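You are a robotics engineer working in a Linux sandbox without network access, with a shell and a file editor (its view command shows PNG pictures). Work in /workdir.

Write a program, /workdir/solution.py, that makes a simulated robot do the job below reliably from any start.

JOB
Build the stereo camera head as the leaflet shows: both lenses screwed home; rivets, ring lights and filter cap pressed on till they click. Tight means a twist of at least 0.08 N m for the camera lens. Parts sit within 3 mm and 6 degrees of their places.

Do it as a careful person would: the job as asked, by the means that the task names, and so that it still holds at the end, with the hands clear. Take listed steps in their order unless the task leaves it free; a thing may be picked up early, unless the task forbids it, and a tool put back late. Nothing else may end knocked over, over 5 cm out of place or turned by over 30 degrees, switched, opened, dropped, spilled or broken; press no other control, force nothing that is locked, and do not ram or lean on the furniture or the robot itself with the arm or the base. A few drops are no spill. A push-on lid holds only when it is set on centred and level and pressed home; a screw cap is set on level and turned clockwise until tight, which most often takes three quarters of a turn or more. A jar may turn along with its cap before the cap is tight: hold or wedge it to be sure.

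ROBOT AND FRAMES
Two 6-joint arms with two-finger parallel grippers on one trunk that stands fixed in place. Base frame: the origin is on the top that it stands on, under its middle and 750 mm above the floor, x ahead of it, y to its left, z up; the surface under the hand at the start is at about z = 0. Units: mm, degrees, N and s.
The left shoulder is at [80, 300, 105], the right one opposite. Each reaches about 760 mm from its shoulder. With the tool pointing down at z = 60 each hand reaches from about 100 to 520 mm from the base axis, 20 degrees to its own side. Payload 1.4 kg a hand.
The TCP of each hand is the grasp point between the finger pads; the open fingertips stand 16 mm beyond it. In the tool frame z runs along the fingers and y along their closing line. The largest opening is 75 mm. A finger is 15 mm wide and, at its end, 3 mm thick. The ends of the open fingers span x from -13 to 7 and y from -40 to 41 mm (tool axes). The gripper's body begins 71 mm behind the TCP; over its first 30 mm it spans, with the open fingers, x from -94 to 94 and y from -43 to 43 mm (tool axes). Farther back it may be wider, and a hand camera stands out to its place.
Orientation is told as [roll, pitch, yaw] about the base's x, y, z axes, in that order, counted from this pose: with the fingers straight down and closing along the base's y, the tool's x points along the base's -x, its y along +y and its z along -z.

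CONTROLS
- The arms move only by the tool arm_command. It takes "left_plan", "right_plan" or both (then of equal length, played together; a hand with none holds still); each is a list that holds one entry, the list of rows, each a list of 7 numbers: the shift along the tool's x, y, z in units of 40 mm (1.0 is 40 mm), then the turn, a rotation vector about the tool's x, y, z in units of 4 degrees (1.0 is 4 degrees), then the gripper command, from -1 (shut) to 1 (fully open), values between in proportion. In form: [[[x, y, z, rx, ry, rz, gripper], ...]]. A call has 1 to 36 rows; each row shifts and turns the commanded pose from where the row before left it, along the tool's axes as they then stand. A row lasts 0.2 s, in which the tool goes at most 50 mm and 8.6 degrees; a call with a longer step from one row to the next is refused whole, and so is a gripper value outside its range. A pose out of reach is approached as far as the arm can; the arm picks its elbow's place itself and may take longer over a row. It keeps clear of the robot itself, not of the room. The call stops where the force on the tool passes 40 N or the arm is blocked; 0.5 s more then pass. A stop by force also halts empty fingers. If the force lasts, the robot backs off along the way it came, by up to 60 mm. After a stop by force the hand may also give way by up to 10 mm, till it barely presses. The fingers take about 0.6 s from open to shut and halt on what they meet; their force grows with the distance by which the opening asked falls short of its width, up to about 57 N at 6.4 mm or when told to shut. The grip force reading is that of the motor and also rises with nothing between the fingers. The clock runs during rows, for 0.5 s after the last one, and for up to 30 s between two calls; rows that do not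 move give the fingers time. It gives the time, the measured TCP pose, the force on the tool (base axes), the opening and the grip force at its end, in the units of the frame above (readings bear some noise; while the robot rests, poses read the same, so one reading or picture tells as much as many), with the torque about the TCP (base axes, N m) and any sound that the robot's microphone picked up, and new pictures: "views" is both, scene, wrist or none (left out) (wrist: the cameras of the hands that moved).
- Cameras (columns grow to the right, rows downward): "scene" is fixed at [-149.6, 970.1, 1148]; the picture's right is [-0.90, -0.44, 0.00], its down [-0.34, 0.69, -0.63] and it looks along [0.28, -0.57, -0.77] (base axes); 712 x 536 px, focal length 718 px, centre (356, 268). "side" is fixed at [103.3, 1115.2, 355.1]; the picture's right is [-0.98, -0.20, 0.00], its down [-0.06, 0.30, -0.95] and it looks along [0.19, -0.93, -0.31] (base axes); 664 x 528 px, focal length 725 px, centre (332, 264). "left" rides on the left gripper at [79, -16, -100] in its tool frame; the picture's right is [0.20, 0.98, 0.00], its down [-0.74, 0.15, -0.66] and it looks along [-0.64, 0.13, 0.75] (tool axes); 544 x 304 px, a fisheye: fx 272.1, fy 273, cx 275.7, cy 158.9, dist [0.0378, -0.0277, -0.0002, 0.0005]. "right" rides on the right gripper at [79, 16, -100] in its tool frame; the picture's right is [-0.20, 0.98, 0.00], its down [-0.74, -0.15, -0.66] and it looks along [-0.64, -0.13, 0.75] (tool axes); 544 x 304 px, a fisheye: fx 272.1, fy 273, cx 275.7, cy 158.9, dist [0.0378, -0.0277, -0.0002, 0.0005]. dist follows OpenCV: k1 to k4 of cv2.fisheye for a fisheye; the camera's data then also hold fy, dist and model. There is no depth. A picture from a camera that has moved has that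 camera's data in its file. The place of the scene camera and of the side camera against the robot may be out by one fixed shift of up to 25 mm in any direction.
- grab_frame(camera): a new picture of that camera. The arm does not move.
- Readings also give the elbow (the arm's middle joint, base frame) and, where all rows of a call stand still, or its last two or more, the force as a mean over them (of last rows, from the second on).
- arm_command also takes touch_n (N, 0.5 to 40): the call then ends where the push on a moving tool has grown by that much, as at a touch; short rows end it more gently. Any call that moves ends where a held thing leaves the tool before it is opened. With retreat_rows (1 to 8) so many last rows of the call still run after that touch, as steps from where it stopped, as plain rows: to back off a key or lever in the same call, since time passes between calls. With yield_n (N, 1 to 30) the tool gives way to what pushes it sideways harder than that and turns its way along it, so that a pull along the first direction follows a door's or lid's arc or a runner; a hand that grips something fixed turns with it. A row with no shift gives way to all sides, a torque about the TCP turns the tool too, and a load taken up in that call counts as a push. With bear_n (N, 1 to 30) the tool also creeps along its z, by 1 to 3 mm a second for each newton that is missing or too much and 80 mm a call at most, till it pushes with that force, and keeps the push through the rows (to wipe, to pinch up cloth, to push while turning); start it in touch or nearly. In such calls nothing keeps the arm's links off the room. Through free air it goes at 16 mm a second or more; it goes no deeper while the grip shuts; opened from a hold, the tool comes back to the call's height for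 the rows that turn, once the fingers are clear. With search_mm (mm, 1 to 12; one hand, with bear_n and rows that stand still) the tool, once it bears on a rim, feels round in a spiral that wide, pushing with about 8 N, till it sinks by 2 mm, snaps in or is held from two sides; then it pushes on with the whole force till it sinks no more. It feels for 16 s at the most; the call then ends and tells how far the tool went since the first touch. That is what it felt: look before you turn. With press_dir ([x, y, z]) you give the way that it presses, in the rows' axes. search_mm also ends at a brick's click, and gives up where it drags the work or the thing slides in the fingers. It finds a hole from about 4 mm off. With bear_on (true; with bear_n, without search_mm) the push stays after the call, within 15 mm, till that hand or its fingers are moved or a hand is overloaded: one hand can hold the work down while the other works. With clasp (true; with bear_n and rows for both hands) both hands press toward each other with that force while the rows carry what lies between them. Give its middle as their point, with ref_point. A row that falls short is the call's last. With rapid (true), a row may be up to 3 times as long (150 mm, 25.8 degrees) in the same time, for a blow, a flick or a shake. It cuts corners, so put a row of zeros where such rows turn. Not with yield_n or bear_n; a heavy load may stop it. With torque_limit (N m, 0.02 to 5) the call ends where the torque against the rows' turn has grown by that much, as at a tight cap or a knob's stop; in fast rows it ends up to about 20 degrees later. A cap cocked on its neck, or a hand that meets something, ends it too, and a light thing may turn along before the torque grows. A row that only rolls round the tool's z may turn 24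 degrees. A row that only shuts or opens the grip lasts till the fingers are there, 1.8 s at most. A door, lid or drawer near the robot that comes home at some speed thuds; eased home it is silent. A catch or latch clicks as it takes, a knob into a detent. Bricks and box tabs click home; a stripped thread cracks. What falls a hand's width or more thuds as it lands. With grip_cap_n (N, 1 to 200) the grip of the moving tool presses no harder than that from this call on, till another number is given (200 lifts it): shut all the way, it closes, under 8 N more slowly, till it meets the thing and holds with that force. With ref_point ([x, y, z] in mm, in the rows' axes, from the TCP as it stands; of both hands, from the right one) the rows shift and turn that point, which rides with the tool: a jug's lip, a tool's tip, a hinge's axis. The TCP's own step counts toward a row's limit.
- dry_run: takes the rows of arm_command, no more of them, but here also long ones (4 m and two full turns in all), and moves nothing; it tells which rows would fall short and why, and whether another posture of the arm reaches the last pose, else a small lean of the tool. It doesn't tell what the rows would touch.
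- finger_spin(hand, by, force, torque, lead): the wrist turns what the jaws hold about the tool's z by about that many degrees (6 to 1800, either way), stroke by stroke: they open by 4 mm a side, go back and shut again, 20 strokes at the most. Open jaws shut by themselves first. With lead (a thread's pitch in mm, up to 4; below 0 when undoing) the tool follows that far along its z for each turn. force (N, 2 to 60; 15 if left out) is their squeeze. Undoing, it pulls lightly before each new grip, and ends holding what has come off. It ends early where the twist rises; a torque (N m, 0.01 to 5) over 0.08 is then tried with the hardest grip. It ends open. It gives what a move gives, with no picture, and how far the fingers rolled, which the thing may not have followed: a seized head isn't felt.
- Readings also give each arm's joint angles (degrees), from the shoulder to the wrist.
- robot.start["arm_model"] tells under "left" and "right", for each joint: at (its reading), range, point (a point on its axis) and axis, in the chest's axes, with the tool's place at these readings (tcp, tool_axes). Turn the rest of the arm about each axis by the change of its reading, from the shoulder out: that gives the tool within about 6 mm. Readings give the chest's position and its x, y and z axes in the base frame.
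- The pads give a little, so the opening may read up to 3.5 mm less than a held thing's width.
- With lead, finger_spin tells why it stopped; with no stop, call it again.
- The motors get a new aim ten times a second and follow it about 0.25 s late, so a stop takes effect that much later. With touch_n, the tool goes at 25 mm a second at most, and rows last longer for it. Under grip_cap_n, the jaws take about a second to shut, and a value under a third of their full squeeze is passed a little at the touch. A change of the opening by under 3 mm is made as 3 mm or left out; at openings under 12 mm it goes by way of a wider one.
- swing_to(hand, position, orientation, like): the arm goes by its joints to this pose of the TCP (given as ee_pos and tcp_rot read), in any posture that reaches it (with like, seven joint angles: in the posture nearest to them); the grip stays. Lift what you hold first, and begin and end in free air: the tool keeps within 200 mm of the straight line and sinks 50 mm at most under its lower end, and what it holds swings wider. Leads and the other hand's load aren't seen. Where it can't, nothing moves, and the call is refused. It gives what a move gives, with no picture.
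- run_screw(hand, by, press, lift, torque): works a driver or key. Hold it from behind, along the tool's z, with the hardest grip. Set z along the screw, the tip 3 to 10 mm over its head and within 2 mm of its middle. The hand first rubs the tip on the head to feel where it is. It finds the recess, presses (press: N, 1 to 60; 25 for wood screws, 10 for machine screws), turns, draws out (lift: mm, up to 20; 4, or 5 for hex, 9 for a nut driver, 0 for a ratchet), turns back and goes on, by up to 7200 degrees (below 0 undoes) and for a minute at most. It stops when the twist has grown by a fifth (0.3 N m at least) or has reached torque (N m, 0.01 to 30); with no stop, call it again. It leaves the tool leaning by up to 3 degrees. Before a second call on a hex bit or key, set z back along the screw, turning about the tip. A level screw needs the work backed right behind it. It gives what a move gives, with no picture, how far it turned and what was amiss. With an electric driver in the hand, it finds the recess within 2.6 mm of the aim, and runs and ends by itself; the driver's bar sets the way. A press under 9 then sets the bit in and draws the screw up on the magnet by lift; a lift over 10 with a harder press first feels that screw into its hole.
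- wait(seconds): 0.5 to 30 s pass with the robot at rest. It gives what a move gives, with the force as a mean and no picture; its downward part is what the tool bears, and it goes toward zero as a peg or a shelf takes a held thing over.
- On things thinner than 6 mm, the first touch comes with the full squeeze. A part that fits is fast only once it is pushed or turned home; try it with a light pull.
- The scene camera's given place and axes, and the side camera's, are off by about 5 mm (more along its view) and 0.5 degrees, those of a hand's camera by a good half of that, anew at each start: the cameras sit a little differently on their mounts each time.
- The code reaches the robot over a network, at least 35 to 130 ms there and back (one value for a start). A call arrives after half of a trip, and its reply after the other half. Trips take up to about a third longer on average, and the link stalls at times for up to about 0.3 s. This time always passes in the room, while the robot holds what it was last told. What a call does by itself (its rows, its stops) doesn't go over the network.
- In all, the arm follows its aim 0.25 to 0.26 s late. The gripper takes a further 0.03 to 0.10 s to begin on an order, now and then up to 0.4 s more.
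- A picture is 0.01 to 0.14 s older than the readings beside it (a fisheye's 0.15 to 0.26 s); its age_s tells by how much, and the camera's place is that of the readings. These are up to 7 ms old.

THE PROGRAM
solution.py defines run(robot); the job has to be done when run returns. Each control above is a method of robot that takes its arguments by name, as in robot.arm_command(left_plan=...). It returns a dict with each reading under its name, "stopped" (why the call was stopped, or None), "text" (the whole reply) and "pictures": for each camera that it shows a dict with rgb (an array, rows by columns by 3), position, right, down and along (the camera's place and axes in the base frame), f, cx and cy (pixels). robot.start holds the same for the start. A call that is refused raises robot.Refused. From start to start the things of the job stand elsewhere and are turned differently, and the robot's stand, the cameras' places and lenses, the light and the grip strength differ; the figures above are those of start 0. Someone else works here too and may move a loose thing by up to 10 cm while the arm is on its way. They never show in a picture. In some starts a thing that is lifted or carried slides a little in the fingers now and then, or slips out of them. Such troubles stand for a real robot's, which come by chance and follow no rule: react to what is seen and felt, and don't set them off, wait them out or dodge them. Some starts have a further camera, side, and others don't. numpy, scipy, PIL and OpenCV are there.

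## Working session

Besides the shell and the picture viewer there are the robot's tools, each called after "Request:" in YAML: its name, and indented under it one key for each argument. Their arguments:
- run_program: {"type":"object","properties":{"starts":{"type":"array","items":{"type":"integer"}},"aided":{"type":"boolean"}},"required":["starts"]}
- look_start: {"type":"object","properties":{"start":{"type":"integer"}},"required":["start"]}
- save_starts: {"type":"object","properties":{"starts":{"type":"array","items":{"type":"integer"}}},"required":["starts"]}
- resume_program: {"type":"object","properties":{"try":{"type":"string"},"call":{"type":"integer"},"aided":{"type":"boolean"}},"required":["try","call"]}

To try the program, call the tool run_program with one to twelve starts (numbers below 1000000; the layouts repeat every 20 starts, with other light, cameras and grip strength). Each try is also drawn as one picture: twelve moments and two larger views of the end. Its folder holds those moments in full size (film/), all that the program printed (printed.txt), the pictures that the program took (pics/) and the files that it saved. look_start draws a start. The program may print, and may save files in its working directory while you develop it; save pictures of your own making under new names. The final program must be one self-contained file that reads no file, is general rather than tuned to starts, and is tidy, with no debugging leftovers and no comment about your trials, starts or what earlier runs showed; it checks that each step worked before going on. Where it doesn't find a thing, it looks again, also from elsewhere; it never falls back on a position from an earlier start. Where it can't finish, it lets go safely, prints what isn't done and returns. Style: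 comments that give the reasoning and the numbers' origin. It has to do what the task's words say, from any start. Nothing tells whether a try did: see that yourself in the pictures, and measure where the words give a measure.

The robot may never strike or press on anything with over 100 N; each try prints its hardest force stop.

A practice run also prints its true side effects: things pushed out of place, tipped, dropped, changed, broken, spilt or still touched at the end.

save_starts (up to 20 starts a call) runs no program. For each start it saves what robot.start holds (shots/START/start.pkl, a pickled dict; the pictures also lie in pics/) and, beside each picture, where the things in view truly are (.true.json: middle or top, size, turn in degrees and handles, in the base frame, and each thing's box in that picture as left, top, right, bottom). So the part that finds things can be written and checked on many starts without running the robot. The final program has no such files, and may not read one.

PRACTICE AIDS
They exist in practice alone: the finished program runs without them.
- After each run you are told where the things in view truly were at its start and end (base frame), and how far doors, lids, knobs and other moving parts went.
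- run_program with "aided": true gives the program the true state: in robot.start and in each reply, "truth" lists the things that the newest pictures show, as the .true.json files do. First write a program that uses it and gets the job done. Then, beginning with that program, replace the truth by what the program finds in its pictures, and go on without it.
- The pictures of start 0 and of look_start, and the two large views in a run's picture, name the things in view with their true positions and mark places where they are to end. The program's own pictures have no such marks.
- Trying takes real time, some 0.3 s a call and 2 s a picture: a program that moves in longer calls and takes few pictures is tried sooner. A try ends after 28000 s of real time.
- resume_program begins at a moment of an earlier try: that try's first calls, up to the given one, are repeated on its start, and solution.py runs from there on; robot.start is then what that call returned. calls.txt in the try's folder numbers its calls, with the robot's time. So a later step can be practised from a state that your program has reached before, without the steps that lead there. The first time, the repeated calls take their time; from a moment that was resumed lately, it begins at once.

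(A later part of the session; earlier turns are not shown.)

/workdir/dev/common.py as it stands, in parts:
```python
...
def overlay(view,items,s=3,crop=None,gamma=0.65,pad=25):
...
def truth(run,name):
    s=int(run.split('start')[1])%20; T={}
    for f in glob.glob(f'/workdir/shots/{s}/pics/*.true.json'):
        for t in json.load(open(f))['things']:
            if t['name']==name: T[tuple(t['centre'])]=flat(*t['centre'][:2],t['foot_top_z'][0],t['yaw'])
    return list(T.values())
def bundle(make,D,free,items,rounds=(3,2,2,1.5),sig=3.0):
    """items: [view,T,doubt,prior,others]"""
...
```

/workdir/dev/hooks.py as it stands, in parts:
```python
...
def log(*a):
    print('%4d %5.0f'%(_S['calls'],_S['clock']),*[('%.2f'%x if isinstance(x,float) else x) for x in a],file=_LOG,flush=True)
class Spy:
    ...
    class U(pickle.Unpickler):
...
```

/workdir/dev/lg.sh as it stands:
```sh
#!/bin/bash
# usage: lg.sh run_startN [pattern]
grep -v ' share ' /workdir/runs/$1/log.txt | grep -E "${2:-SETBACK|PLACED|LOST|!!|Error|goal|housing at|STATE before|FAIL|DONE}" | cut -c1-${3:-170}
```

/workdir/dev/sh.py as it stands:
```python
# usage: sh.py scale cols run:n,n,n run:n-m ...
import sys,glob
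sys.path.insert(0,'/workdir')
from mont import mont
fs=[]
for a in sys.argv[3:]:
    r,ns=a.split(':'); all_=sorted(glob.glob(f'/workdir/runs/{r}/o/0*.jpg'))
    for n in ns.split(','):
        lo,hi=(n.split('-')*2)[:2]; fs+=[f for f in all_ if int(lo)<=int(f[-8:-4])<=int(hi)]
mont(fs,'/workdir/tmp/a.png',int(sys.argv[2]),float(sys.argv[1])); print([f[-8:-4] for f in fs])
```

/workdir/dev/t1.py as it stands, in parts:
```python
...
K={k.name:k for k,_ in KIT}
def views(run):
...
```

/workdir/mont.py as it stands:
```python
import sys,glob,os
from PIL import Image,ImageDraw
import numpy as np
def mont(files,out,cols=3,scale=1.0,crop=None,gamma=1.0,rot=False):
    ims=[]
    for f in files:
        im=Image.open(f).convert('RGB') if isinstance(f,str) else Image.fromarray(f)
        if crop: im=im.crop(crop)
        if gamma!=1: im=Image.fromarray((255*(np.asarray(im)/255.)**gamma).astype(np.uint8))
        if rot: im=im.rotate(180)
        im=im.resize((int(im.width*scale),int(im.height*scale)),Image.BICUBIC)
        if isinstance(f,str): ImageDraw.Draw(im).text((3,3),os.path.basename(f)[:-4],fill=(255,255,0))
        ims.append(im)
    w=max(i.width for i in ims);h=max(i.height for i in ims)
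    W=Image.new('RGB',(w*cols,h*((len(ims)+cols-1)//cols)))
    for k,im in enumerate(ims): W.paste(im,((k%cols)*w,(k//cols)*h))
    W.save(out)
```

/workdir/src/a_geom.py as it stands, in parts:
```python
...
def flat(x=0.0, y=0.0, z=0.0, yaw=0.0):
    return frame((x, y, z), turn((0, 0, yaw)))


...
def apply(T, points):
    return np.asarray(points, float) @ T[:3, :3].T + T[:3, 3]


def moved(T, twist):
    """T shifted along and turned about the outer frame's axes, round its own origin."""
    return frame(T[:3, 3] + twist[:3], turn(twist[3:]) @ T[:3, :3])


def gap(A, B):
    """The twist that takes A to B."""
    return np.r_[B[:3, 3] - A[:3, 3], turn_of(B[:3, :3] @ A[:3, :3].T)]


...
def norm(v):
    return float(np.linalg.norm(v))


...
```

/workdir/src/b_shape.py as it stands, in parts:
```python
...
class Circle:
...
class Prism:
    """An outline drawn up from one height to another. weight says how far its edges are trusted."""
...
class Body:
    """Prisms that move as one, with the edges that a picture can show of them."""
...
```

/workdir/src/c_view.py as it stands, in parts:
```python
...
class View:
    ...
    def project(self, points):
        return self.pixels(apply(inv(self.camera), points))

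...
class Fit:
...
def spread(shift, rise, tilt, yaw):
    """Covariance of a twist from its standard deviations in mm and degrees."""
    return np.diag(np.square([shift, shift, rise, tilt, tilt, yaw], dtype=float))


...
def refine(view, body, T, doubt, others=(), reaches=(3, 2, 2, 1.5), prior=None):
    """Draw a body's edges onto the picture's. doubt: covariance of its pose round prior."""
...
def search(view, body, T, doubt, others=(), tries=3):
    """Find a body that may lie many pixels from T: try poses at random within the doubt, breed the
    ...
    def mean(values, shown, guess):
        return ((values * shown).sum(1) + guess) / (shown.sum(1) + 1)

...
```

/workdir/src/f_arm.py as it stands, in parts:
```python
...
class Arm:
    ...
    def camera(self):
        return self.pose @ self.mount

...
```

Request:
run_program:
  starts: [1,2,5,8,0,13]
  aided: true

```text
start 1: the program ran to its end; ended at 131 s after 84 calls; force stops 0; side effects: none; picture: runs/016_start1/film.png
truly, at the start (base frame, mm): camera housing middle [278.0, 71.0, 21.0], turned 62.0 degrees; dot projector middle [186.0, 538.0, 25.0], turned -86.0 degrees; face plate middle [319.0, 447.0, 28.0], turned -91.0 degrees; sensor board middle [250.0, 520.0, 18.0], turned -86.0 degrees; lens mount middle [191.0, 474.0, 17.0], turned -86.0 degrees; sensor board middle [257.0, 430.0, 20.0], turned -86.0 degrees; lens mount middle [196.0, 408.0, 17.0], turned -86.0 degrees; push rivet middle [218.0, -145.0, 21.0], turned -90.0 degrees; push rivet middle [218.0, -195.0, 21.0], turned -90.0 degrees; push rivet middle [218.0, -245.0, 21.0], turned -90.0 degrees; push rivet middle [218.0, -295.0, 21.0], turned -90.0 degrees; camera lens middle [300.0, -160.0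, 22.0], turned -90.0 degrees; camera lens middle [300.0, -226.0, 22.0], turned -90.0 degrees; ring light middle [366.0, -172.0, 10.0], turned -90.0 degrees; ring light middle [366.0, -268.0, 10.0], turned -90.0 degrees; filter cap middle [300.0, -288.0, 12.0], turned -90.0 degrees
truly, at the end (base frame, mm): camera housing middle [278.0, 71.0, 21.0], turned 62.0 degrees; dot projector middle [186.0, 538.0, 25.0], turned -86.0 degrees; face plate middle [319.0, 447.0, 28.0], turned -91.0 degrees; sensor board middle [250.0, 520.0, 18.0], turned -86.0 degrees; lens mount middle [191.0, 474.0, 17.0], turned -86.0 degrees; sensor board middle [257.0, 430.0, 20.0], turned -86.0 degrees; lens mount middle [196.0, 408.0, 17.0], turned -86.0 degrees; push rivet middle [221.0, -141.0, 21.0], turned -90.0 degrees; push rivet middle [141.0, -498.0, 15.0], turned -130.0 degrees; push rivet middle [219.0, -241.0, 21.0], turned -91.0 degrees; push rivet middle [218.0, -291.0, 21.0], turned -91.0 degrees; camera lens middle [149.0, -421.0, 16.0], turned -149.0 degrees; camera lens middle [164.0, -503.0, 14.0], turned -174.0 degrees; ring light middle [369.0, -171.0, 10.0], turned -91.0 degrees; ring light middle [367.0, -267.0, 10.0], turned -91.0 degrees; filter cap middle [300.0, -286.0, 12.0], turned -91.0 degrees

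start 2: the program ran to its end; ended at 200 s after 128 calls; force stops 0; side effects: none; picture: runs/016_start2/film.png
truly, at the start (base frame, mm): camera housing middle [212.0, 142.0, 21.0], turned -136.0 degrees; dot projector middle [245.0, 558.0, 25.0], turned -90.0 degrees; face plate middle [416.0, 570.0, 25.0], turned -92.0 degrees; sensor board middle [307.0, 535.0, 18.0], turned -90.0 degrees; lens mount middle [245.0, 494.0, 17.0], turned -90.0 degrees; sensor board middle [307.0, 445.0, 18.0], turned -90.0 degrees; lens mount middle [245.0, 428.0, 17.0], turned -90.0 degrees; push rivet middle [271.0, -146.0, 21.0], turned -90.0 degrees; push rivet middle [271.0, -196.0, 21.0], turned -90.0 degrees; push rivet middle [270.0, -246.0, 21.0], turned -90.0 degrees; push rivet middle [270.0, -296.0, 21.0], turned -90.0 degrees; camera lens middle [353.0, -161.0, 22.0], turned -90.0 degrees; camera lens middle [352.0, -227.0, 22.0], turned -90.0 degrees; ring light middle [419.0, -173.0, 10.0], turned -90.0 degrees; ring light middle [418.0, -269.0, 10.0], turned -90.0 degrees; filter cap middle [352.0, -289.0, 12.0], turned -90.0 degrees
truly, at the end (base frame, mm): camera housing middle [212.0, 142.0, 21.0], turned -136.0 degrees; dot projector middle [245.0, 558.0, 25.0], turned -90.0 degrees; face plate middle [416.0, 570.0, 25.0], turned -92.0 degrees; sensor board middle [307.0, 535.0, 18.0], turned -90.0 degrees; lens mount middle [245.0, 494.0, 17.0], turned -90.0 degrees; sensor board middle [307.0, 445.0, 18.0], turned -90.0 degrees; lens mount middle [245.0, 428.0, 17.0], turned -90.0 degrees; push rivet middle [272.0, -142.0, 21.0], turned -90.0 degrees; push rivet middle [144.0, -543.0, 15.0], turned 121.0 degrees; push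 rivet middle [270.0, -242.0, 21.0], turned -92.0 degrees; push rivet middle [432.0, -483.0, 7.0], turned 172.0 degrees; camera lens middle [157.0, -442.0, 16.0], turned 131.0 degrees; camera lens middle [152.0, -473.0, 14.0], turned 96.0 degrees; ring light middle [420.0, -172.0, 10.0], turned -91.0 degrees; ring light middle [418.0, -268.0, 10.0], turned -91.0 degrees; filter cap middle [351.0, -287.0, 12.0], turned -91.0 degrees

start 5: the program ran to its end; ended at 204 s after 120 calls; force stops 0; side effects: none; picture: runs/016_start5/film.png
truly, at the start (base frame, mm): camera housing middle [299.0, 218.0, 21.0], turned 42.0 degrees; dot projector middle [240.0, 645.0, 25.0], turned -92.0 degrees; face plate middle [375.0, 669.0, 28.0], turned 99.0 degrees; sensor board middle [301.0, 619.0, 18.0], turned -92.0 degrees; lens mount middle [237.0, 581.0, 17.0], turned -92.0 degrees; sensor board middle [297.0, 529.0, 18.0], turned -92.0 degrees; lens mount middle [234.0, 515.0, 17.0], turned -92.0 degrees; push rivet middle [273.0, -73.0, 21.0], turned -93.0 degrees; push rivet middle [270.0, -123.0, 21.0], turned -93.0 degrees; push rivet middle [267.0, -173.0, 21.0], turned -93.0 degrees; push rivet middle [264.0, -223.0, 21.0], turned -93.0 degrees; camera lens middle [354.0, -93.0, 22.0], turned -93.0 degrees; camera lens middle [350.0, -159.0, 22.0], turned -93.0 degrees; ring light middle [419.0, -109.0, 10.0], turned -93.0 degrees; ring light middle [414.0, -204.0, 10.0], turned -93.0 degrees; filter cap middle [347.0, -221.0, 12.0], turned -93.0 degrees
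truly, at the end (base frame, mm): camera housing middle [299.0, 218.0, 21.0], turned 42.0 degrees; dot projector middle [240.0, 645.0, 25.0], turned -92.0 degrees; face plate middle [375.0, 669.0, 28.0], turned 99.0 degrees; sensor board middle [301.0, 619.0, 18.0], turned -92.0 degrees; lens mount middle [237.0, 581.0, 17.0], turned -92.0 degrees; sensor board middle [297.0, 529.0, 18.0], turned -92.0 degrees; lens mount middle [234.0, 515.0, 17.0], turned -92.0 degrees; push rivet middle [273.0, -72.0, 21.0], turned -92.0 degrees; push rivet middle [149.0, -503.0, 8.0], turned 168.0 degrees; push rivet middle [149.0, -378.0, 8.0], turned 176.0 degrees; push rivet middle [265.0, -222.0, 21.0], turned -100.0 degrees; camera lens middle [136.0, -467.0, 13.0], turned -167.0 degrees; camera lens middle [146.0, -435.0, 16.0], turned 124.0 degrees; ring light middle [420.0, -108.0, 10.0], turned -93.0 degrees; ring light middle [414.0, -203.0, 10.0], turned -93.0 degrees; filter cap middle [347.0, -220.0, 12.0], turned -93.0 degrees

start 8: the program ran to its end; ended at 168 s after 116 calls; force stops 0; side effects: none; picture: runs/016_start8/film.png
truly, at the start (base frame, mm): camera housing middle [262.0, 87.0, 21.0], turned 179.0 degrees; dot projector middle [242.0, 430.0, 25.0], turned -87.0 degrees; face plate middle [375.0, 466.0, 24.0], turned 58.0 degrees; sensor board middle [305.0, 410.0, 19.0], turned -87.0 degrees; lens mount middle [245.0, 366.0, 17.0], turned -87.0 degrees; sensor board middle [309.0, 320.0, 18.0], turned -87.0 degrees; lens mount middle [248.0, 300.0, 17.0], turned -87.0 degrees; push rivet middle [265.0, -248.0, 21.0], turned -86.0 degrees; push rivet middle [269.0, -298.0, 21.0], turned -86.0 degrees; push rivet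 middle [272.0, -348.0, 21.0], turned -86.0 degrees; push rivet middle [275.0, -398.0, 21.0], turned -86.0 degrees; camera lens middle [348.0, -258.0, 22.0], turned -86.0 degrees; camera lens middle [352.0, -324.0, 22.0], turned -86.0 degrees; ring light middle [415.0, -266.0, 10.0], turned -86.0 degrees; ring light middle [421.0, -361.0, 10.0], turned -86.0 degrees; filter cap middle [356.0, -386.0, 12.0], turned -86.0 degrees
truly, at the end (base frame, mm): camera housing middle [262.0, 87.0, 21.0], turned 179.0 degrees; dot projector middle [242.0, 430.0, 25.0], turned -87.0 degrees; face plate middle [375.0, 466.0, 24.0], turned 58.0 degrees; sensor board middle [305.0, 410.0, 19.0], turned -87.0 degrees; lens mount middle [245.0, 366.0, 17.0], turned -87.0 degrees; sensor board middle [309.0, 320.0, 18.0], turned -87.0 degrees; lens mount middle [248.0, 300.0, 17.0], turned -87.0 degrees; push rivet middle [262.0, -247.0, 21.0], turned -89.0 degrees; push rivet middle [134.0, -508.0, 15.0], turned -145.0 degrees; push rivet middle [263.0, -346.0, 21.0], turned -89.0 degrees; push rivet middle [265.0, -396.0, 21.0], turned -86.0 degrees; camera lens middle [134.0, -475.0, 13.0], turned 177.0 degrees; camera lens middle [136.0, -444.0, 16.0], turned -149.0 degrees; ring light middle [411.0, -271.0, 10.0], turned -89.0 degrees; ring light middle [412.0, -367.0, 10.0], turned -89.0 degrees; filter cap middle [347.0, -388.0, 12.0], turned -89.0 degrees

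start 0: the program ran to its end; ended at 185 s after 118 calls; force stops 0; side effects: none; picture: runs/016_start0/film.png
truly, at the start (base frame, mm): camera housing middle [296.0, 160.0, 21.0], turned 28.0 degrees; dot projector middle [246.0, 643.0, 25.0], turned -94.0 degrees; face plate middle [398.0, 579.0, 28.0], turned 74.0 degrees; sensor board middle [306.0, 616.0, 18.0], turned -94.0 degrees; lens mount middle [242.0, 579.0, 17.0], turned -94.0 degrees; sensor board middle [301.0, 526.0, 18.0], turned -94.0 degrees; lens mount middle [238.0, 513.0, 17.0], turned -94.0 degrees; push rivet middle [270.0, -108.0, 21.0], turned -91.0 degrees; push rivet middle [269.0, -158.0, 21.0], turned -91.0 degrees; push rivet middle [269.0, -208.0, 21.0], turned -91.0 degrees; push rivet middle [268.0, -258.0, 21.0], turned -91.0 degrees; camera lens middle [352.0, -124.0, 22.0], turned -91.0 degrees; camera lens middle [351.0, -190.0, 22.0], turned -91.0 degrees; ring light middle [418.0, -137.0, 10.0], turned -91.0 degrees; ring light middle [417.0, -233.0, 10.0], turned -91.0 degrees; filter cap middle [350.0, -252.0, 12.0], turned -91.0 degrees
truly, at the end (base frame, mm): camera housing middle [296.0, 160.0, 21.0], turned 28.0 degrees; dot projector middle [246.0, 643.0, 25.0], turned -94.0 degrees; face plate middle [398.0, 579.0, 28.0], turned 74.0 degrees; sensor board middle [306.0, 616.0, 18.0], turned -94.0 degrees; lens mount middle [242.0, 579.0, 17.0], turned -94.0 degrees; sensor board middle [301.0, 526.0, 18.0], turned -94.0 degrees; lens mount middle [238.0, 513.0, 17.0], turned -94.0 degrees; push rivet middle [269.0, -109.0, 21.0], turned -90.0 degrees; push rivet middle [173.0, -508.0, 8.0], turned 89.0 degrees; push rivet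 middle [102.0, -509.0, 15.0], turned 7.0 degrees; push rivet middle [268.0, -259.0, 21.0], turned -91.0 degrees; camera lens middle [148.0, -480.0, 14.0], turned 152.0 degrees; camera lens middle [152.0, -449.0, 16.0], turned 129.0 degrees; ring light middle [417.0, -137.0, 10.0], turned -91.0 degrees; ring light middle [416.0, -233.0, 10.0], turned -91.0 degrees; filter cap middle [350.0, -253.0, 12.0], turned -91.0 degrees

start 13: the program ran to its end; ended at 176 s after 114 calls; force stops 0; side effects: head lens1 is still touched; picture: runs/016_start13/film.png
truly, at the start (base frame, mm): camera housing middle [306.0, 136.0, 21.0], turned 133.0 degrees; dot projector middle [244.0, 588.0, 25.0], turned -89.0 degrees; face plate middle [397.0, 522.0, 28.0], turned -89.0 degrees; sensor board middle [306.0, 566.0, 18.0], turned -89.0 degrees; lens mount middle [245.0, 524.0, 17.0], turned -89.0 degrees; sensor board middle [308.0, 476.0, 18.0], turned -89.0 degrees; lens mount middle [246.0, 458.0, 17.0], turned -89.0 degrees; push rivet middle [266.0, -169.0, 21.0], turned -91.0 degrees; push rivet middle [265.0, -219.0, 21.0], turned -91.0 degrees; push rivet middle [264.0, -269.0, 21.0], turned -91.0 degrees; push rivet middle [264.0, -319.0, 21.0], turned -91.0 degrees; camera lens middle [348.0, -186.0, 22.0], turned -91.0 degrees; camera lens middle [347.0, -252.0, 22.0], turned -91.0 degrees; ring light middle [413.0, -198.0, 10.0], turned -91.0 degrees; ring light middle [412.0, -294.0, 10.0], turned -91.0 degrees; filter cap middle [346.0, -314.0, 12.0], turned -91.0 degrees
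truly, at the end (base frame, mm): camera housing middle [306.0, 136.0, 21.0], turned 133.0 degrees; dot projector middle [244.0, 588.0, 25.0], turned -89.0 degrees; face plate middle [397.0, 522.0, 28.0], turned -89.0 degrees; sensor board middle [306.0, 566.0, 18.0], turned -89.0 degrees; lens mount middle [245.0, 524.0, 17.0], turned -89.0 degrees; sensor board middle [308.0, 476.0, 18.0], turned -89.0 degrees; lens mount middle [246.0, 458.0, 17.0], turned -89.0 degrees; push rivet middle [266.0, -167.0, 21.0], turned -91.0 degrees; push rivet middle [189.0, -494.0, 8.0], turned 20.0 degrees; push rivet middle [263.0, -267.0, 21.0], turned -92.0 degrees; push rivet middle [162.0, -507.0, 15.0], turned -159.0 degrees; camera lens middle [153.0, -455.0, 13.0], turned 29.0 degrees; camera lens middle [161.0, -445.0, 40.0], turned 120.0 degrees; ring light middle [413.0, -199.0, 10.0], turned -92.0 degrees; ring light middle [410.0, -295.0, 10.0], turned -92.0 degrees; filter cap middle [344.0, -313.0, 12.0], turned -92.0 degrees
```

```bash
cd /workdir; for s in 1 2 5 8 0 13; do echo == $s; dev/lg.sh 016_start$s 'RESULT|SETBACK|Error' 110 | cut -c12-; done
```

```text
== 1
RESULT rivet lean 0 speed 15 up 15.00 rel [-77.  64.] yaw 40 [[299.0, -286.0, 19.0]]
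RESULT rivet lean 2 speed 15 up 0.00 rel [-78.  17.] yaw 46 [[301.0, -286.0, 12.0]]
RESULT lens lean 4 speed 15 up 0.00 rel [  5. -16.] yaw 20 [[301.0, -286.0, 12.0]]
RESULT lens lean 0 speed 40 up 0.00 rel [ 5. 49.] yaw 39 [[300.0, -286.0, 12.0]]
== 2
RESULT rivet lean 2 speed 15 up 14.00 rel [-57.  81.] yaw 40 [[351.0, -288.0, 19.0]]
RESULT rivet lean 4 speed 15 up 20.00 rel [-61. -19.] yaw 20 [[353.0, -286.0, 26.0]]
RESULT rivet lean 0 speed 15 up 0.00 rel [-59.  34.] yaw 3 [[351.0, -287.0, 12.0]]
RESULT rivet lean 2 speed 40 up 0.00 rel [-63. -68.] yaw 2 [[351.0, -287.0, 12.0]]
RESULT lens lean 4 speed 40 up 0.00 rel [22. -2.] yaw 80 [[351.0, -287.0, 12.0]]
RESULT lens lean 0 speed 40 up 0.00 rel [25. 65.] yaw 77 [[351.0, -287.0, 12.0]]
== 5
RESULT rivet lean 2 speed 15 up 13.00 rel [-55.  82.] yaw 40 [[346.0, -219.0, 18.0]]
RESULT rivet lean 4 speed 15 up 16.00 rel [-64. -66.] yaw 20 [[347.0, -218.0, 26.0]]
RESULT rivet lean 0 speed 15 up 0.00 rel [-59.  35.] yaw 42 [[347.0, -220.0, 12.0]]
RESULT rivet lean 2 speed 40 up 0.00 rel [-62. -16.] yaw 30 [[347.0, -220.0, 12.0]]
RESULT lens lean 4 speed 40 up 0.00 rel [26. 64.] yaw 90 [[347.0, -220.0, 12.0]]
RESULT lens lean 0 speed 40 up 0.00 rel [23. -3.] yaw 79 [[347.0, -220.0, 12.0]]
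== 8
RESULT rivet lean 2 speed 15 up 16.00 rel [-66.  73.] yaw 20 [[356.0, -385.0, 20.0]]
RESULT rivet lean 4 speed 15 up 0.00 rel [-63.  25.] yaw -1 [[355.0, -384.0, 12.0]]
RESULT rivet lean 0 speed 15 up 17.00 rel [-58. -26.] yaw -20 [[351.0, -386.0, 22.0]]
RESULT rivet lean 2 speed 40 up 15.00 rel [-55. -76.] yaw -19 [[348.0, -387.0, 24.0]]
RESULT lens lean 4 speed 40 up 0.00 rel [17. 67.] yaw 80 [[347.0, -388.0, 12.0]]
RESULT lens lean 0 speed 40 up 0.00 rel [19.  1.] yaw 1 [[347.0, -388.0, 12.0]]
== 0
RESULT rivet lean 2 speed 40 up 13.00 rel [-59. -74.] yaw 20 [[350.0, -252.0, 23.0]]
RESULT rivet lean 4 speed 40 up 11.00 rel [-60.  77.] yaw 40 [[350.0, -253.0, 17.0]]
RESULT rivet lean 0 speed 40 up 0.00 rel [-60. -23.] yaw 1 [[350.0, -253.0, 12.0]]
RESULT rivet lean 2 speed 15 up 0.00 rel [-61.  28.] yaw 37 [[350.0, -253.0, 12.0]]
RESULT lens lean 4 speed 15 up 0.00 rel [21. 65.] yaw 82 [[350.0, -253.0, 12.0]]
RESULT lens lean 0 speed 15 up 0.00 rel [22. -2.] yaw 80 [[350.0, -253.0, 12.0]]
== 13
RESULT rivet lean 0 speed 15 up 18.00 rel [-60. -22.] yaw 0 [[345.0, -314.0, 22.0]]
RESULT rivet lean 2 speed 15 up 0.00 rel [-64. -71.] yaw 8 [[344.0, -314.0, 12.0]]
RESULT rivet lean 4 speed 15 up 16.00 rel [-58.  80.] yaw 41 [[344.0, -313.0, 20.0]]
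RESULT rivet lean 0 speed 40 up 0.00 rel [-61.  31.] yaw 33 [[344.0, -313.0, 12.0]]
RESULT lens lean 2 speed 40 up 0.00 rel [23. 63.] yaw 83 [[344.0, -313.0, 12.0]]
RESULT lens lean 4 speed 40 up 0.00 rel [21. -4.] yaw 80 [[344.0, -313.0, 12.0]]
```

```bash
cd /workdir; for s in 1 2 5 8 0 13; do dev/lg.sh 016_start$s 'RESULT|at grasp|gripped' 110 | cut -c12- | awk '/at grasp/{a=$0} /gripped/{g=$0} /RESULT rivet/{print $3,$4,$5,$6,$7,$8,$10,$11,$12,"|",a,g}'; done; python dev/sh.py 0.5 4 016_start5:22-62
```

```text
lean 0 speed 15 up 15.00 [-77. 64.] yaw | at grasp [ 0.4   0.06  0.25  0.32  0.1  -0.14] gripped 14.20 54.00
lean 2 speed 15 up 0.00 [-78. 17.] yaw | at grasp [ 1.08  0.21 -0.26 -0.48  0.44  0.44] gripped 13.90 54.10
lean 2 speed 15 up 14.00 [-57. 81.] yaw | at grasp [ 0.26  0.5   1.16  0.23  0.09 -0.05] gripped 14.20 53.40
lean 4 speed 15 up 20.00 [-61. -19.] yaw | at grasp [-0.19  0.09  0.41  0.32  0.04 -0.37] gripped 14.00 53.60
lean 0 speed 15 up 0.00 [-59. 34.] yaw | at grasp [-1.12  0.55 -1.46  0.23  0.15  0.82] gripped 13.50 54.30
lean 2 speed 40 up 0.00 [-63. -68.] yaw | at grasp [-0.2   0.12 -1.04  0.17  0.43 -0.91] gripped 13.40 53.90
lean 2 speed 15 up 13.00 [-55. 82.] yaw | at grasp [ 0.43  0.63 -0.14  0.14  0.06  0.29] gripped 14.20 50.30
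lean 4 speed 15 up 16.00 [-64. -66.] yaw | at grasp [ 0.31 -0.4  -0.16 -0.08  0.12 -0.37] gripped 14.10 50.10
lean 0 speed 15 up 0.00 [-59. 35.] yaw | at grasp [-0.01  0.18 -0.19  0.07 -0.23  2.09] gripped 13.70 50.10
lean 2 speed 40 up 0.00 [-62. -16.] yaw | at grasp [ 0.12 -0.4  -1.39 -0.1   0.12 -0.51] gripped 13.50 50.10
lean 2 speed 15 up 16.00 [-66. 73.] yaw | at grasp [-0.07 -0.24 -0.24  0.25  0.19  0.35] gripped 14.00 54.60
lean 4 speed 15 up 0.00 [-63. 25.] yaw | at grasp [ 0.11  0.44 -1.16  0.04  0.15 -0.5 ] gripped 13.40 54.90
lean 0 speed 15 up 17.00 [-58. -26.] yaw | at grasp [-0.05  0.91  0.04 -0.18  0.26  0.01] gripped 14.00 54.50
lean 2 speed 40 up 15.00 [-55. -76.] yaw | at grasp [ 0.68 -0.46  0.49  0.21  0.2   0.21] gripped 14.00 55.70
lean 2 speed 40 up 13.00 [-59. -74.] yaw | at grasp [-0.25 -0.21 -0.47  0.39 -0.06 -0.28] gripped 14.00 57.10
lean 4 speed 40 up 11.00 [-60. 77.] yaw | at grasp [ 0.1   0.62 -0.32  0.43  0.3   0.05] gripped 14.30 57.30
lean 0 speed 40 up 0.00 [-60. -23.] yaw | at grasp [ 0.61  0.38 -0.64  0.11  0.14  0.59] gripped 13.40 57.30
lean 2 speed 15 up 0.00 [-61. 28.] yaw | at grasp [ 0.09  0.95  0.32  0.18  0.27 -0.33] gripped 14.30 57.20
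lean 0 speed 15 up 18.00 [-60. -22.] yaw | at grasp [-0.12 -0.09 -0.53  0.11  0.02 -0.15] gripped 14.40 51.70
lean 2 speed 15 up 0.00 [-64. -71.] yaw | at grasp [ 0.2  -0.41 -0.14  0.07  0.35 -0.83] gripped 13.40 52.10
lean 4 speed 15 up 16.00 [-58. 80.] yaw | at grasp [-0.22  0.62 -0.81  0.34  0.27 -0.05] gripped 14.10 52.20
lean 0 speed 40 up 0.00 [-61. 31.] yaw | at grasp [ 0.52  0.38 -1.1  -0.21  0.14 -0.89] gripped 13.40 52.30
['0023', '0026', '0028', '0032', '0038', '0040', '0043', '0045', '0049', '0055', '0057', '0060']
```

View /workdir/tmp/a.png

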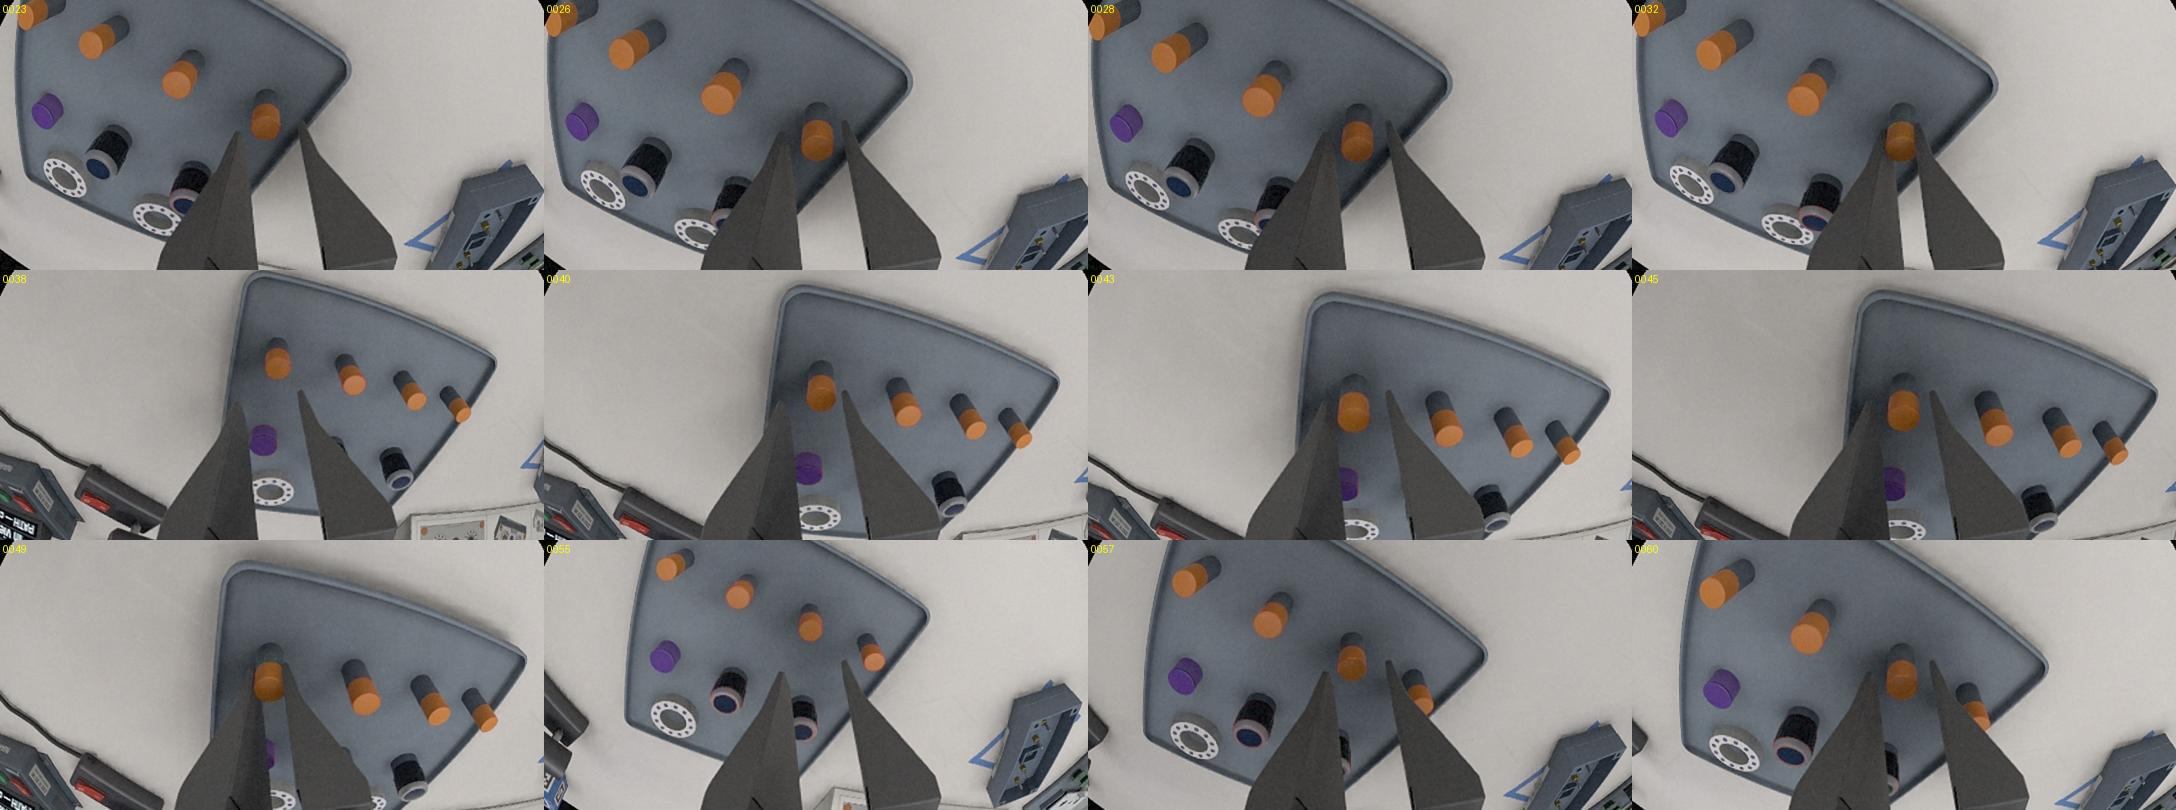

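```bash
cd /workdir; cat > dev/t4.py <<'E'
exec(open('/workdir/dev/t1.py').read().split("if __name__")[0])
from scipy.optimize import least_squares
PAT={'rivet':[(0,-50*k,6) for k in range(4)],'lens':[(82,-15,6),(82,-81,6)],'filter cap':[(82,-143,4)],'ring light':[(148,-27,4),(148,-123,4)]}
items={k:[] for k in PAT}; dz={k:[] for k in PAT}
for run in [f'016_start{s}' for s in (1,2,5,8,0,13)]:
    rv=sorted(truth(run,'push rivet'),key=lambda T:-T[1,3]); a=rv[0][:2,3]-rv[3][:2,3]; F=flat(*rv[0][:2,3],0,np.degrees(np.arctan2(-a[0],a[1])))
    L=open(f'runs/{run}/log.txt').read().split('\n'); grips=[int(l.split()[0]) for l in L if 'gripped' in l]
    for n,v,d in views(run):
        if n>grips[0] and not any(0<g-n<8 for g in grips): continue
        P=[];U=[];G=[]
        for name,T,held,_ in d['things']:
            if name in PAT and not held and norm(T[:3,3]-v.camera[:3,3])<290:
                k=K[name]; f=search(v,k.stowed,T,spread(3,3,.3,.01))
                if f.share>.62 and f.count>22:
                    tr=min((F@flat(*p) for p in PAT[name]),key=lambda t:norm(t[:2,3]-T[:2,3]))
                    P.append(apply(tr,(0,0,k.height-3))); U.append(v.project(apply(f.pose,(0,0,k.height-3)))); G.append((name,tr))
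        if len(P)<5 or len({g[0] for g in G})<3: continue
        c0=v.camera
        def res(x): v.camera=moved(c0,x); return (v.project(np.array(P))-U).ravel()
        r=least_squares(res,np.zeros(6)); res(r.x)
        if np.sqrt((r.fun**2).mean())>0.5: continue
        for name,tr in G:
            if norm(tr[:3,3]-v.camera[:3,3])<210:
                items[name].append([v,tr,spread(.3,.15,.1,.01),tr,[]])
                f=refine(v,K[name].stowed,tr,spread(8,8,.1,.01)); s=tr[:3,3]-v.camera[:3,3]; dz[name].append(gap(tr,f.pose)[:3]@s/(s@s)*100)
for k in dz: print(k,len(dz[k]),'distance error %',np.mean(dz[k]).round(2),np.std(dz[k]).round(2))
bundle(lambda D:Body([Prism(Circle(D['d']),D['z0'],D['z1'])]),dict(d=15,z0=16,z1=29),['d','z0','z1'],items['rivet'])
bundle(lambda D:Body([Prism(Circle(D['d']),D['z0'],D['z1']),Prism(Circle(D['d2']),D['z1'],D['z2']-.2),Prism(Circle(D['d3']),D['z2']-.2,D['z2'])]),dict(d=26.5,z0=12,z1=27.3,d2=24,d3=18.2,z2=32),['d','z0','z1','d2','d3','z2'],items['lens'])
bundle(lambda D:Body([Prism(Circle(D['d']),0,D['z1'])]),dict(d=23,z1=14.6),['d','z1'],items['filter cap'])
bundle(lambda D:Body([Prism(Circle(D['d']),0,D['z1'],[Circle(D['i'])])]),dict(d=47.8,i=28.1,z1=11.7),['d','i','z1'],items['ring light'])
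ims=[]
for name in PAT:
    for it in sorted(items[name],key=lambda i:norm(i[1][:3,3]-i[0].camera[:3,3]))[:12:3]:
        ims.append(overlay(it[0],[(K[name].stowed,it[3])],4,'auto',pad=10)[:330,:400])
mont(ims,'tmp/a.png',4)
E
python dev/t4.py; for s in 1 2 5 8 0 13; do dev/lg.sh 016_start$s 'gripped' 110 | tail -2 | cut -c20-; done | tr '\n' ' '
```

```text
rivet 148 distance error % 1.17 0.34
lens 20 distance error % -0.33 0.6
filter cap 3 distance error % 1.3 0.5
ring light 7 distance error % -0.23 0.4
d=14.80(0.01) z0=16.13(0.04) z1=28.96(0.04) share 0.89
d=26.50(0.05) z0=10.74(0.20) z1=27.42(0.09) d2=23.52(0.06) d3=18.43(0.04) z2=32.06(0.07) share 0.68
d=22.48(0.10) z1=14.73(0.14) share 0.86
d=47.97(0.07) i=28.47(0.07) z1=11.79(0.09) share 0.87
25.40 53.80 25.40 54.00 25.40 53.70 25.40 53.90 25.60 50.00 25.30 50.30 25.50 54.80 25.50 54.90 25.20 57.00 25.20 57.30 25.30 52.60 25.30 51.80 
```

View /workdir/tmp/a.png

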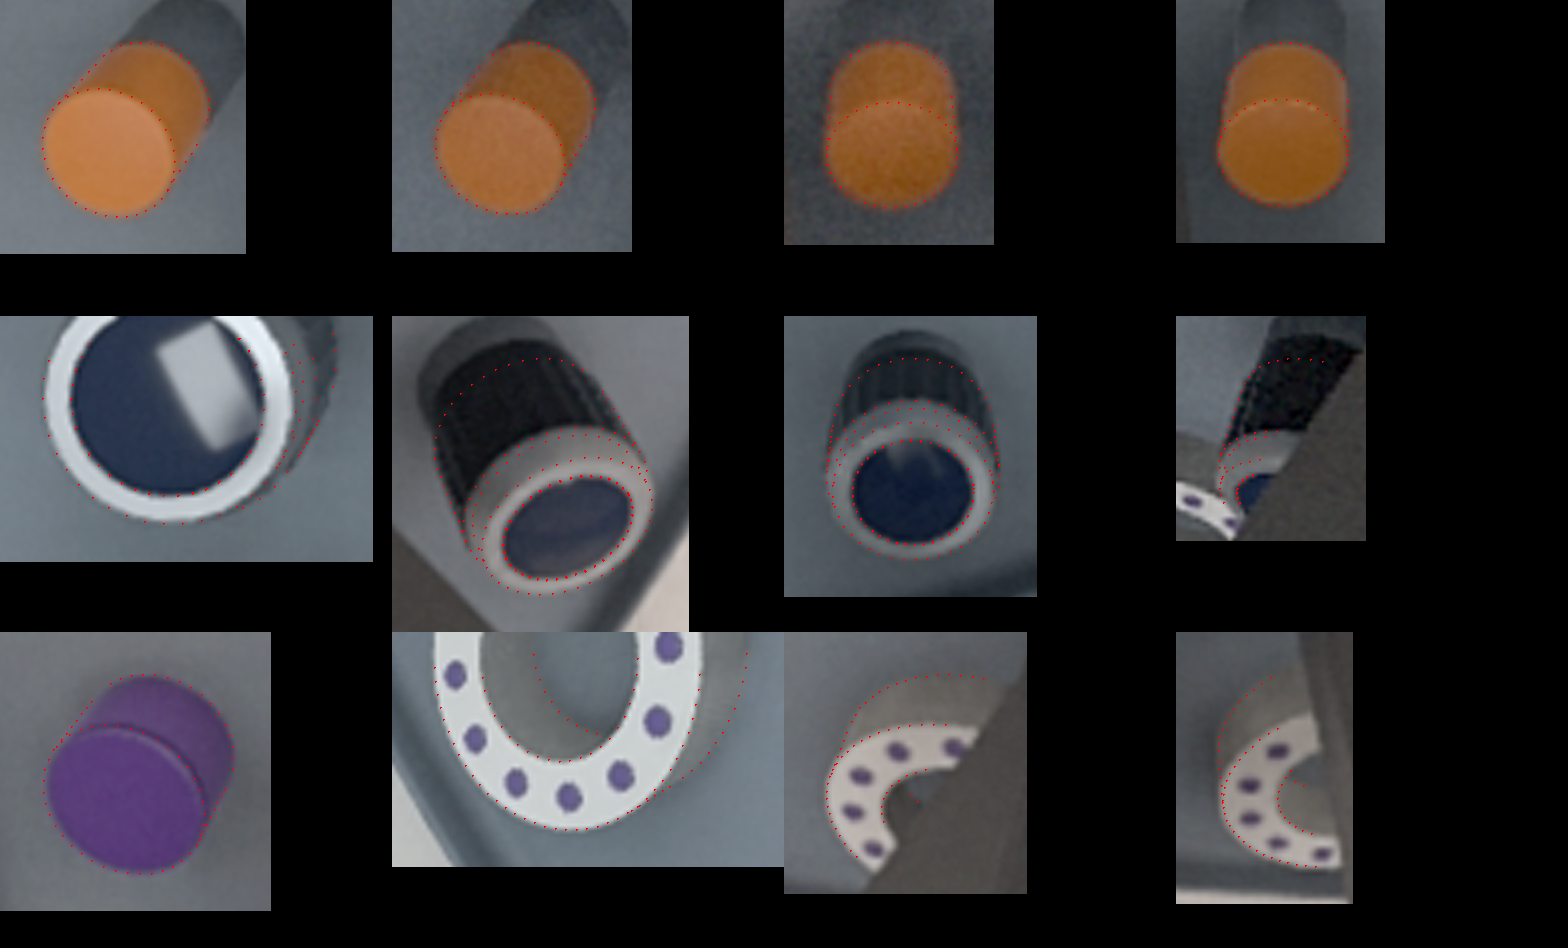

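```bash
cd /workdir && ls . src dev && wc -l src/* && cat build.sh
```

```text
.:
__pycache__
build.sh
dev
exp1.py
exp2.py
exp3.py
exp4.py
exp5.py
exp6.py
explib.py
explib2.py
kin.py
mont.py
pics
runs
shots
solution.py
src
start0
tmp

dev:
c1.py
c2.py
c3.py
c4.py
c5.py
c6.py
common.py
d1.py
d2.py
d3.py
d4.py
d5.py
ed.py
f1.py
f2.py
f3.py
hooks.py
k1.py
k2.py
lg.sh
m1.py
m2.py
m3.py
m4.py
sh.py
t1.py
t2.py
t3.py
t4.py
x1.py
x2.py
x3.py
x4.py
x5.py

src:
a_geom.py
b_shape.py
c_view.py
d_parts.py
e_belief.py
f_arm.py
g_watch.py
h_hands.py
i_job.py
   77 src/a_geom.py
  194 src/b_shape.py
  288 src/c_view.py
   89 src/d_parts.py
   89 src/e_belief.py
  305 src/f_arm.py
  194 src/g_watch.py
  132 src/h_hands.py
  298 src/i_job.py
 1666 total
#!/bin/bash
# usage: build.sh dev extra.py | build.sh final
cd /workdir
if [ "$1" = final ]; then cat src/*.py | grep -v '# DEV$' > solution.py
else cat src/*.py dev/hooks.py $2 > solution.py; fi
python -m py_compile solution.py
```

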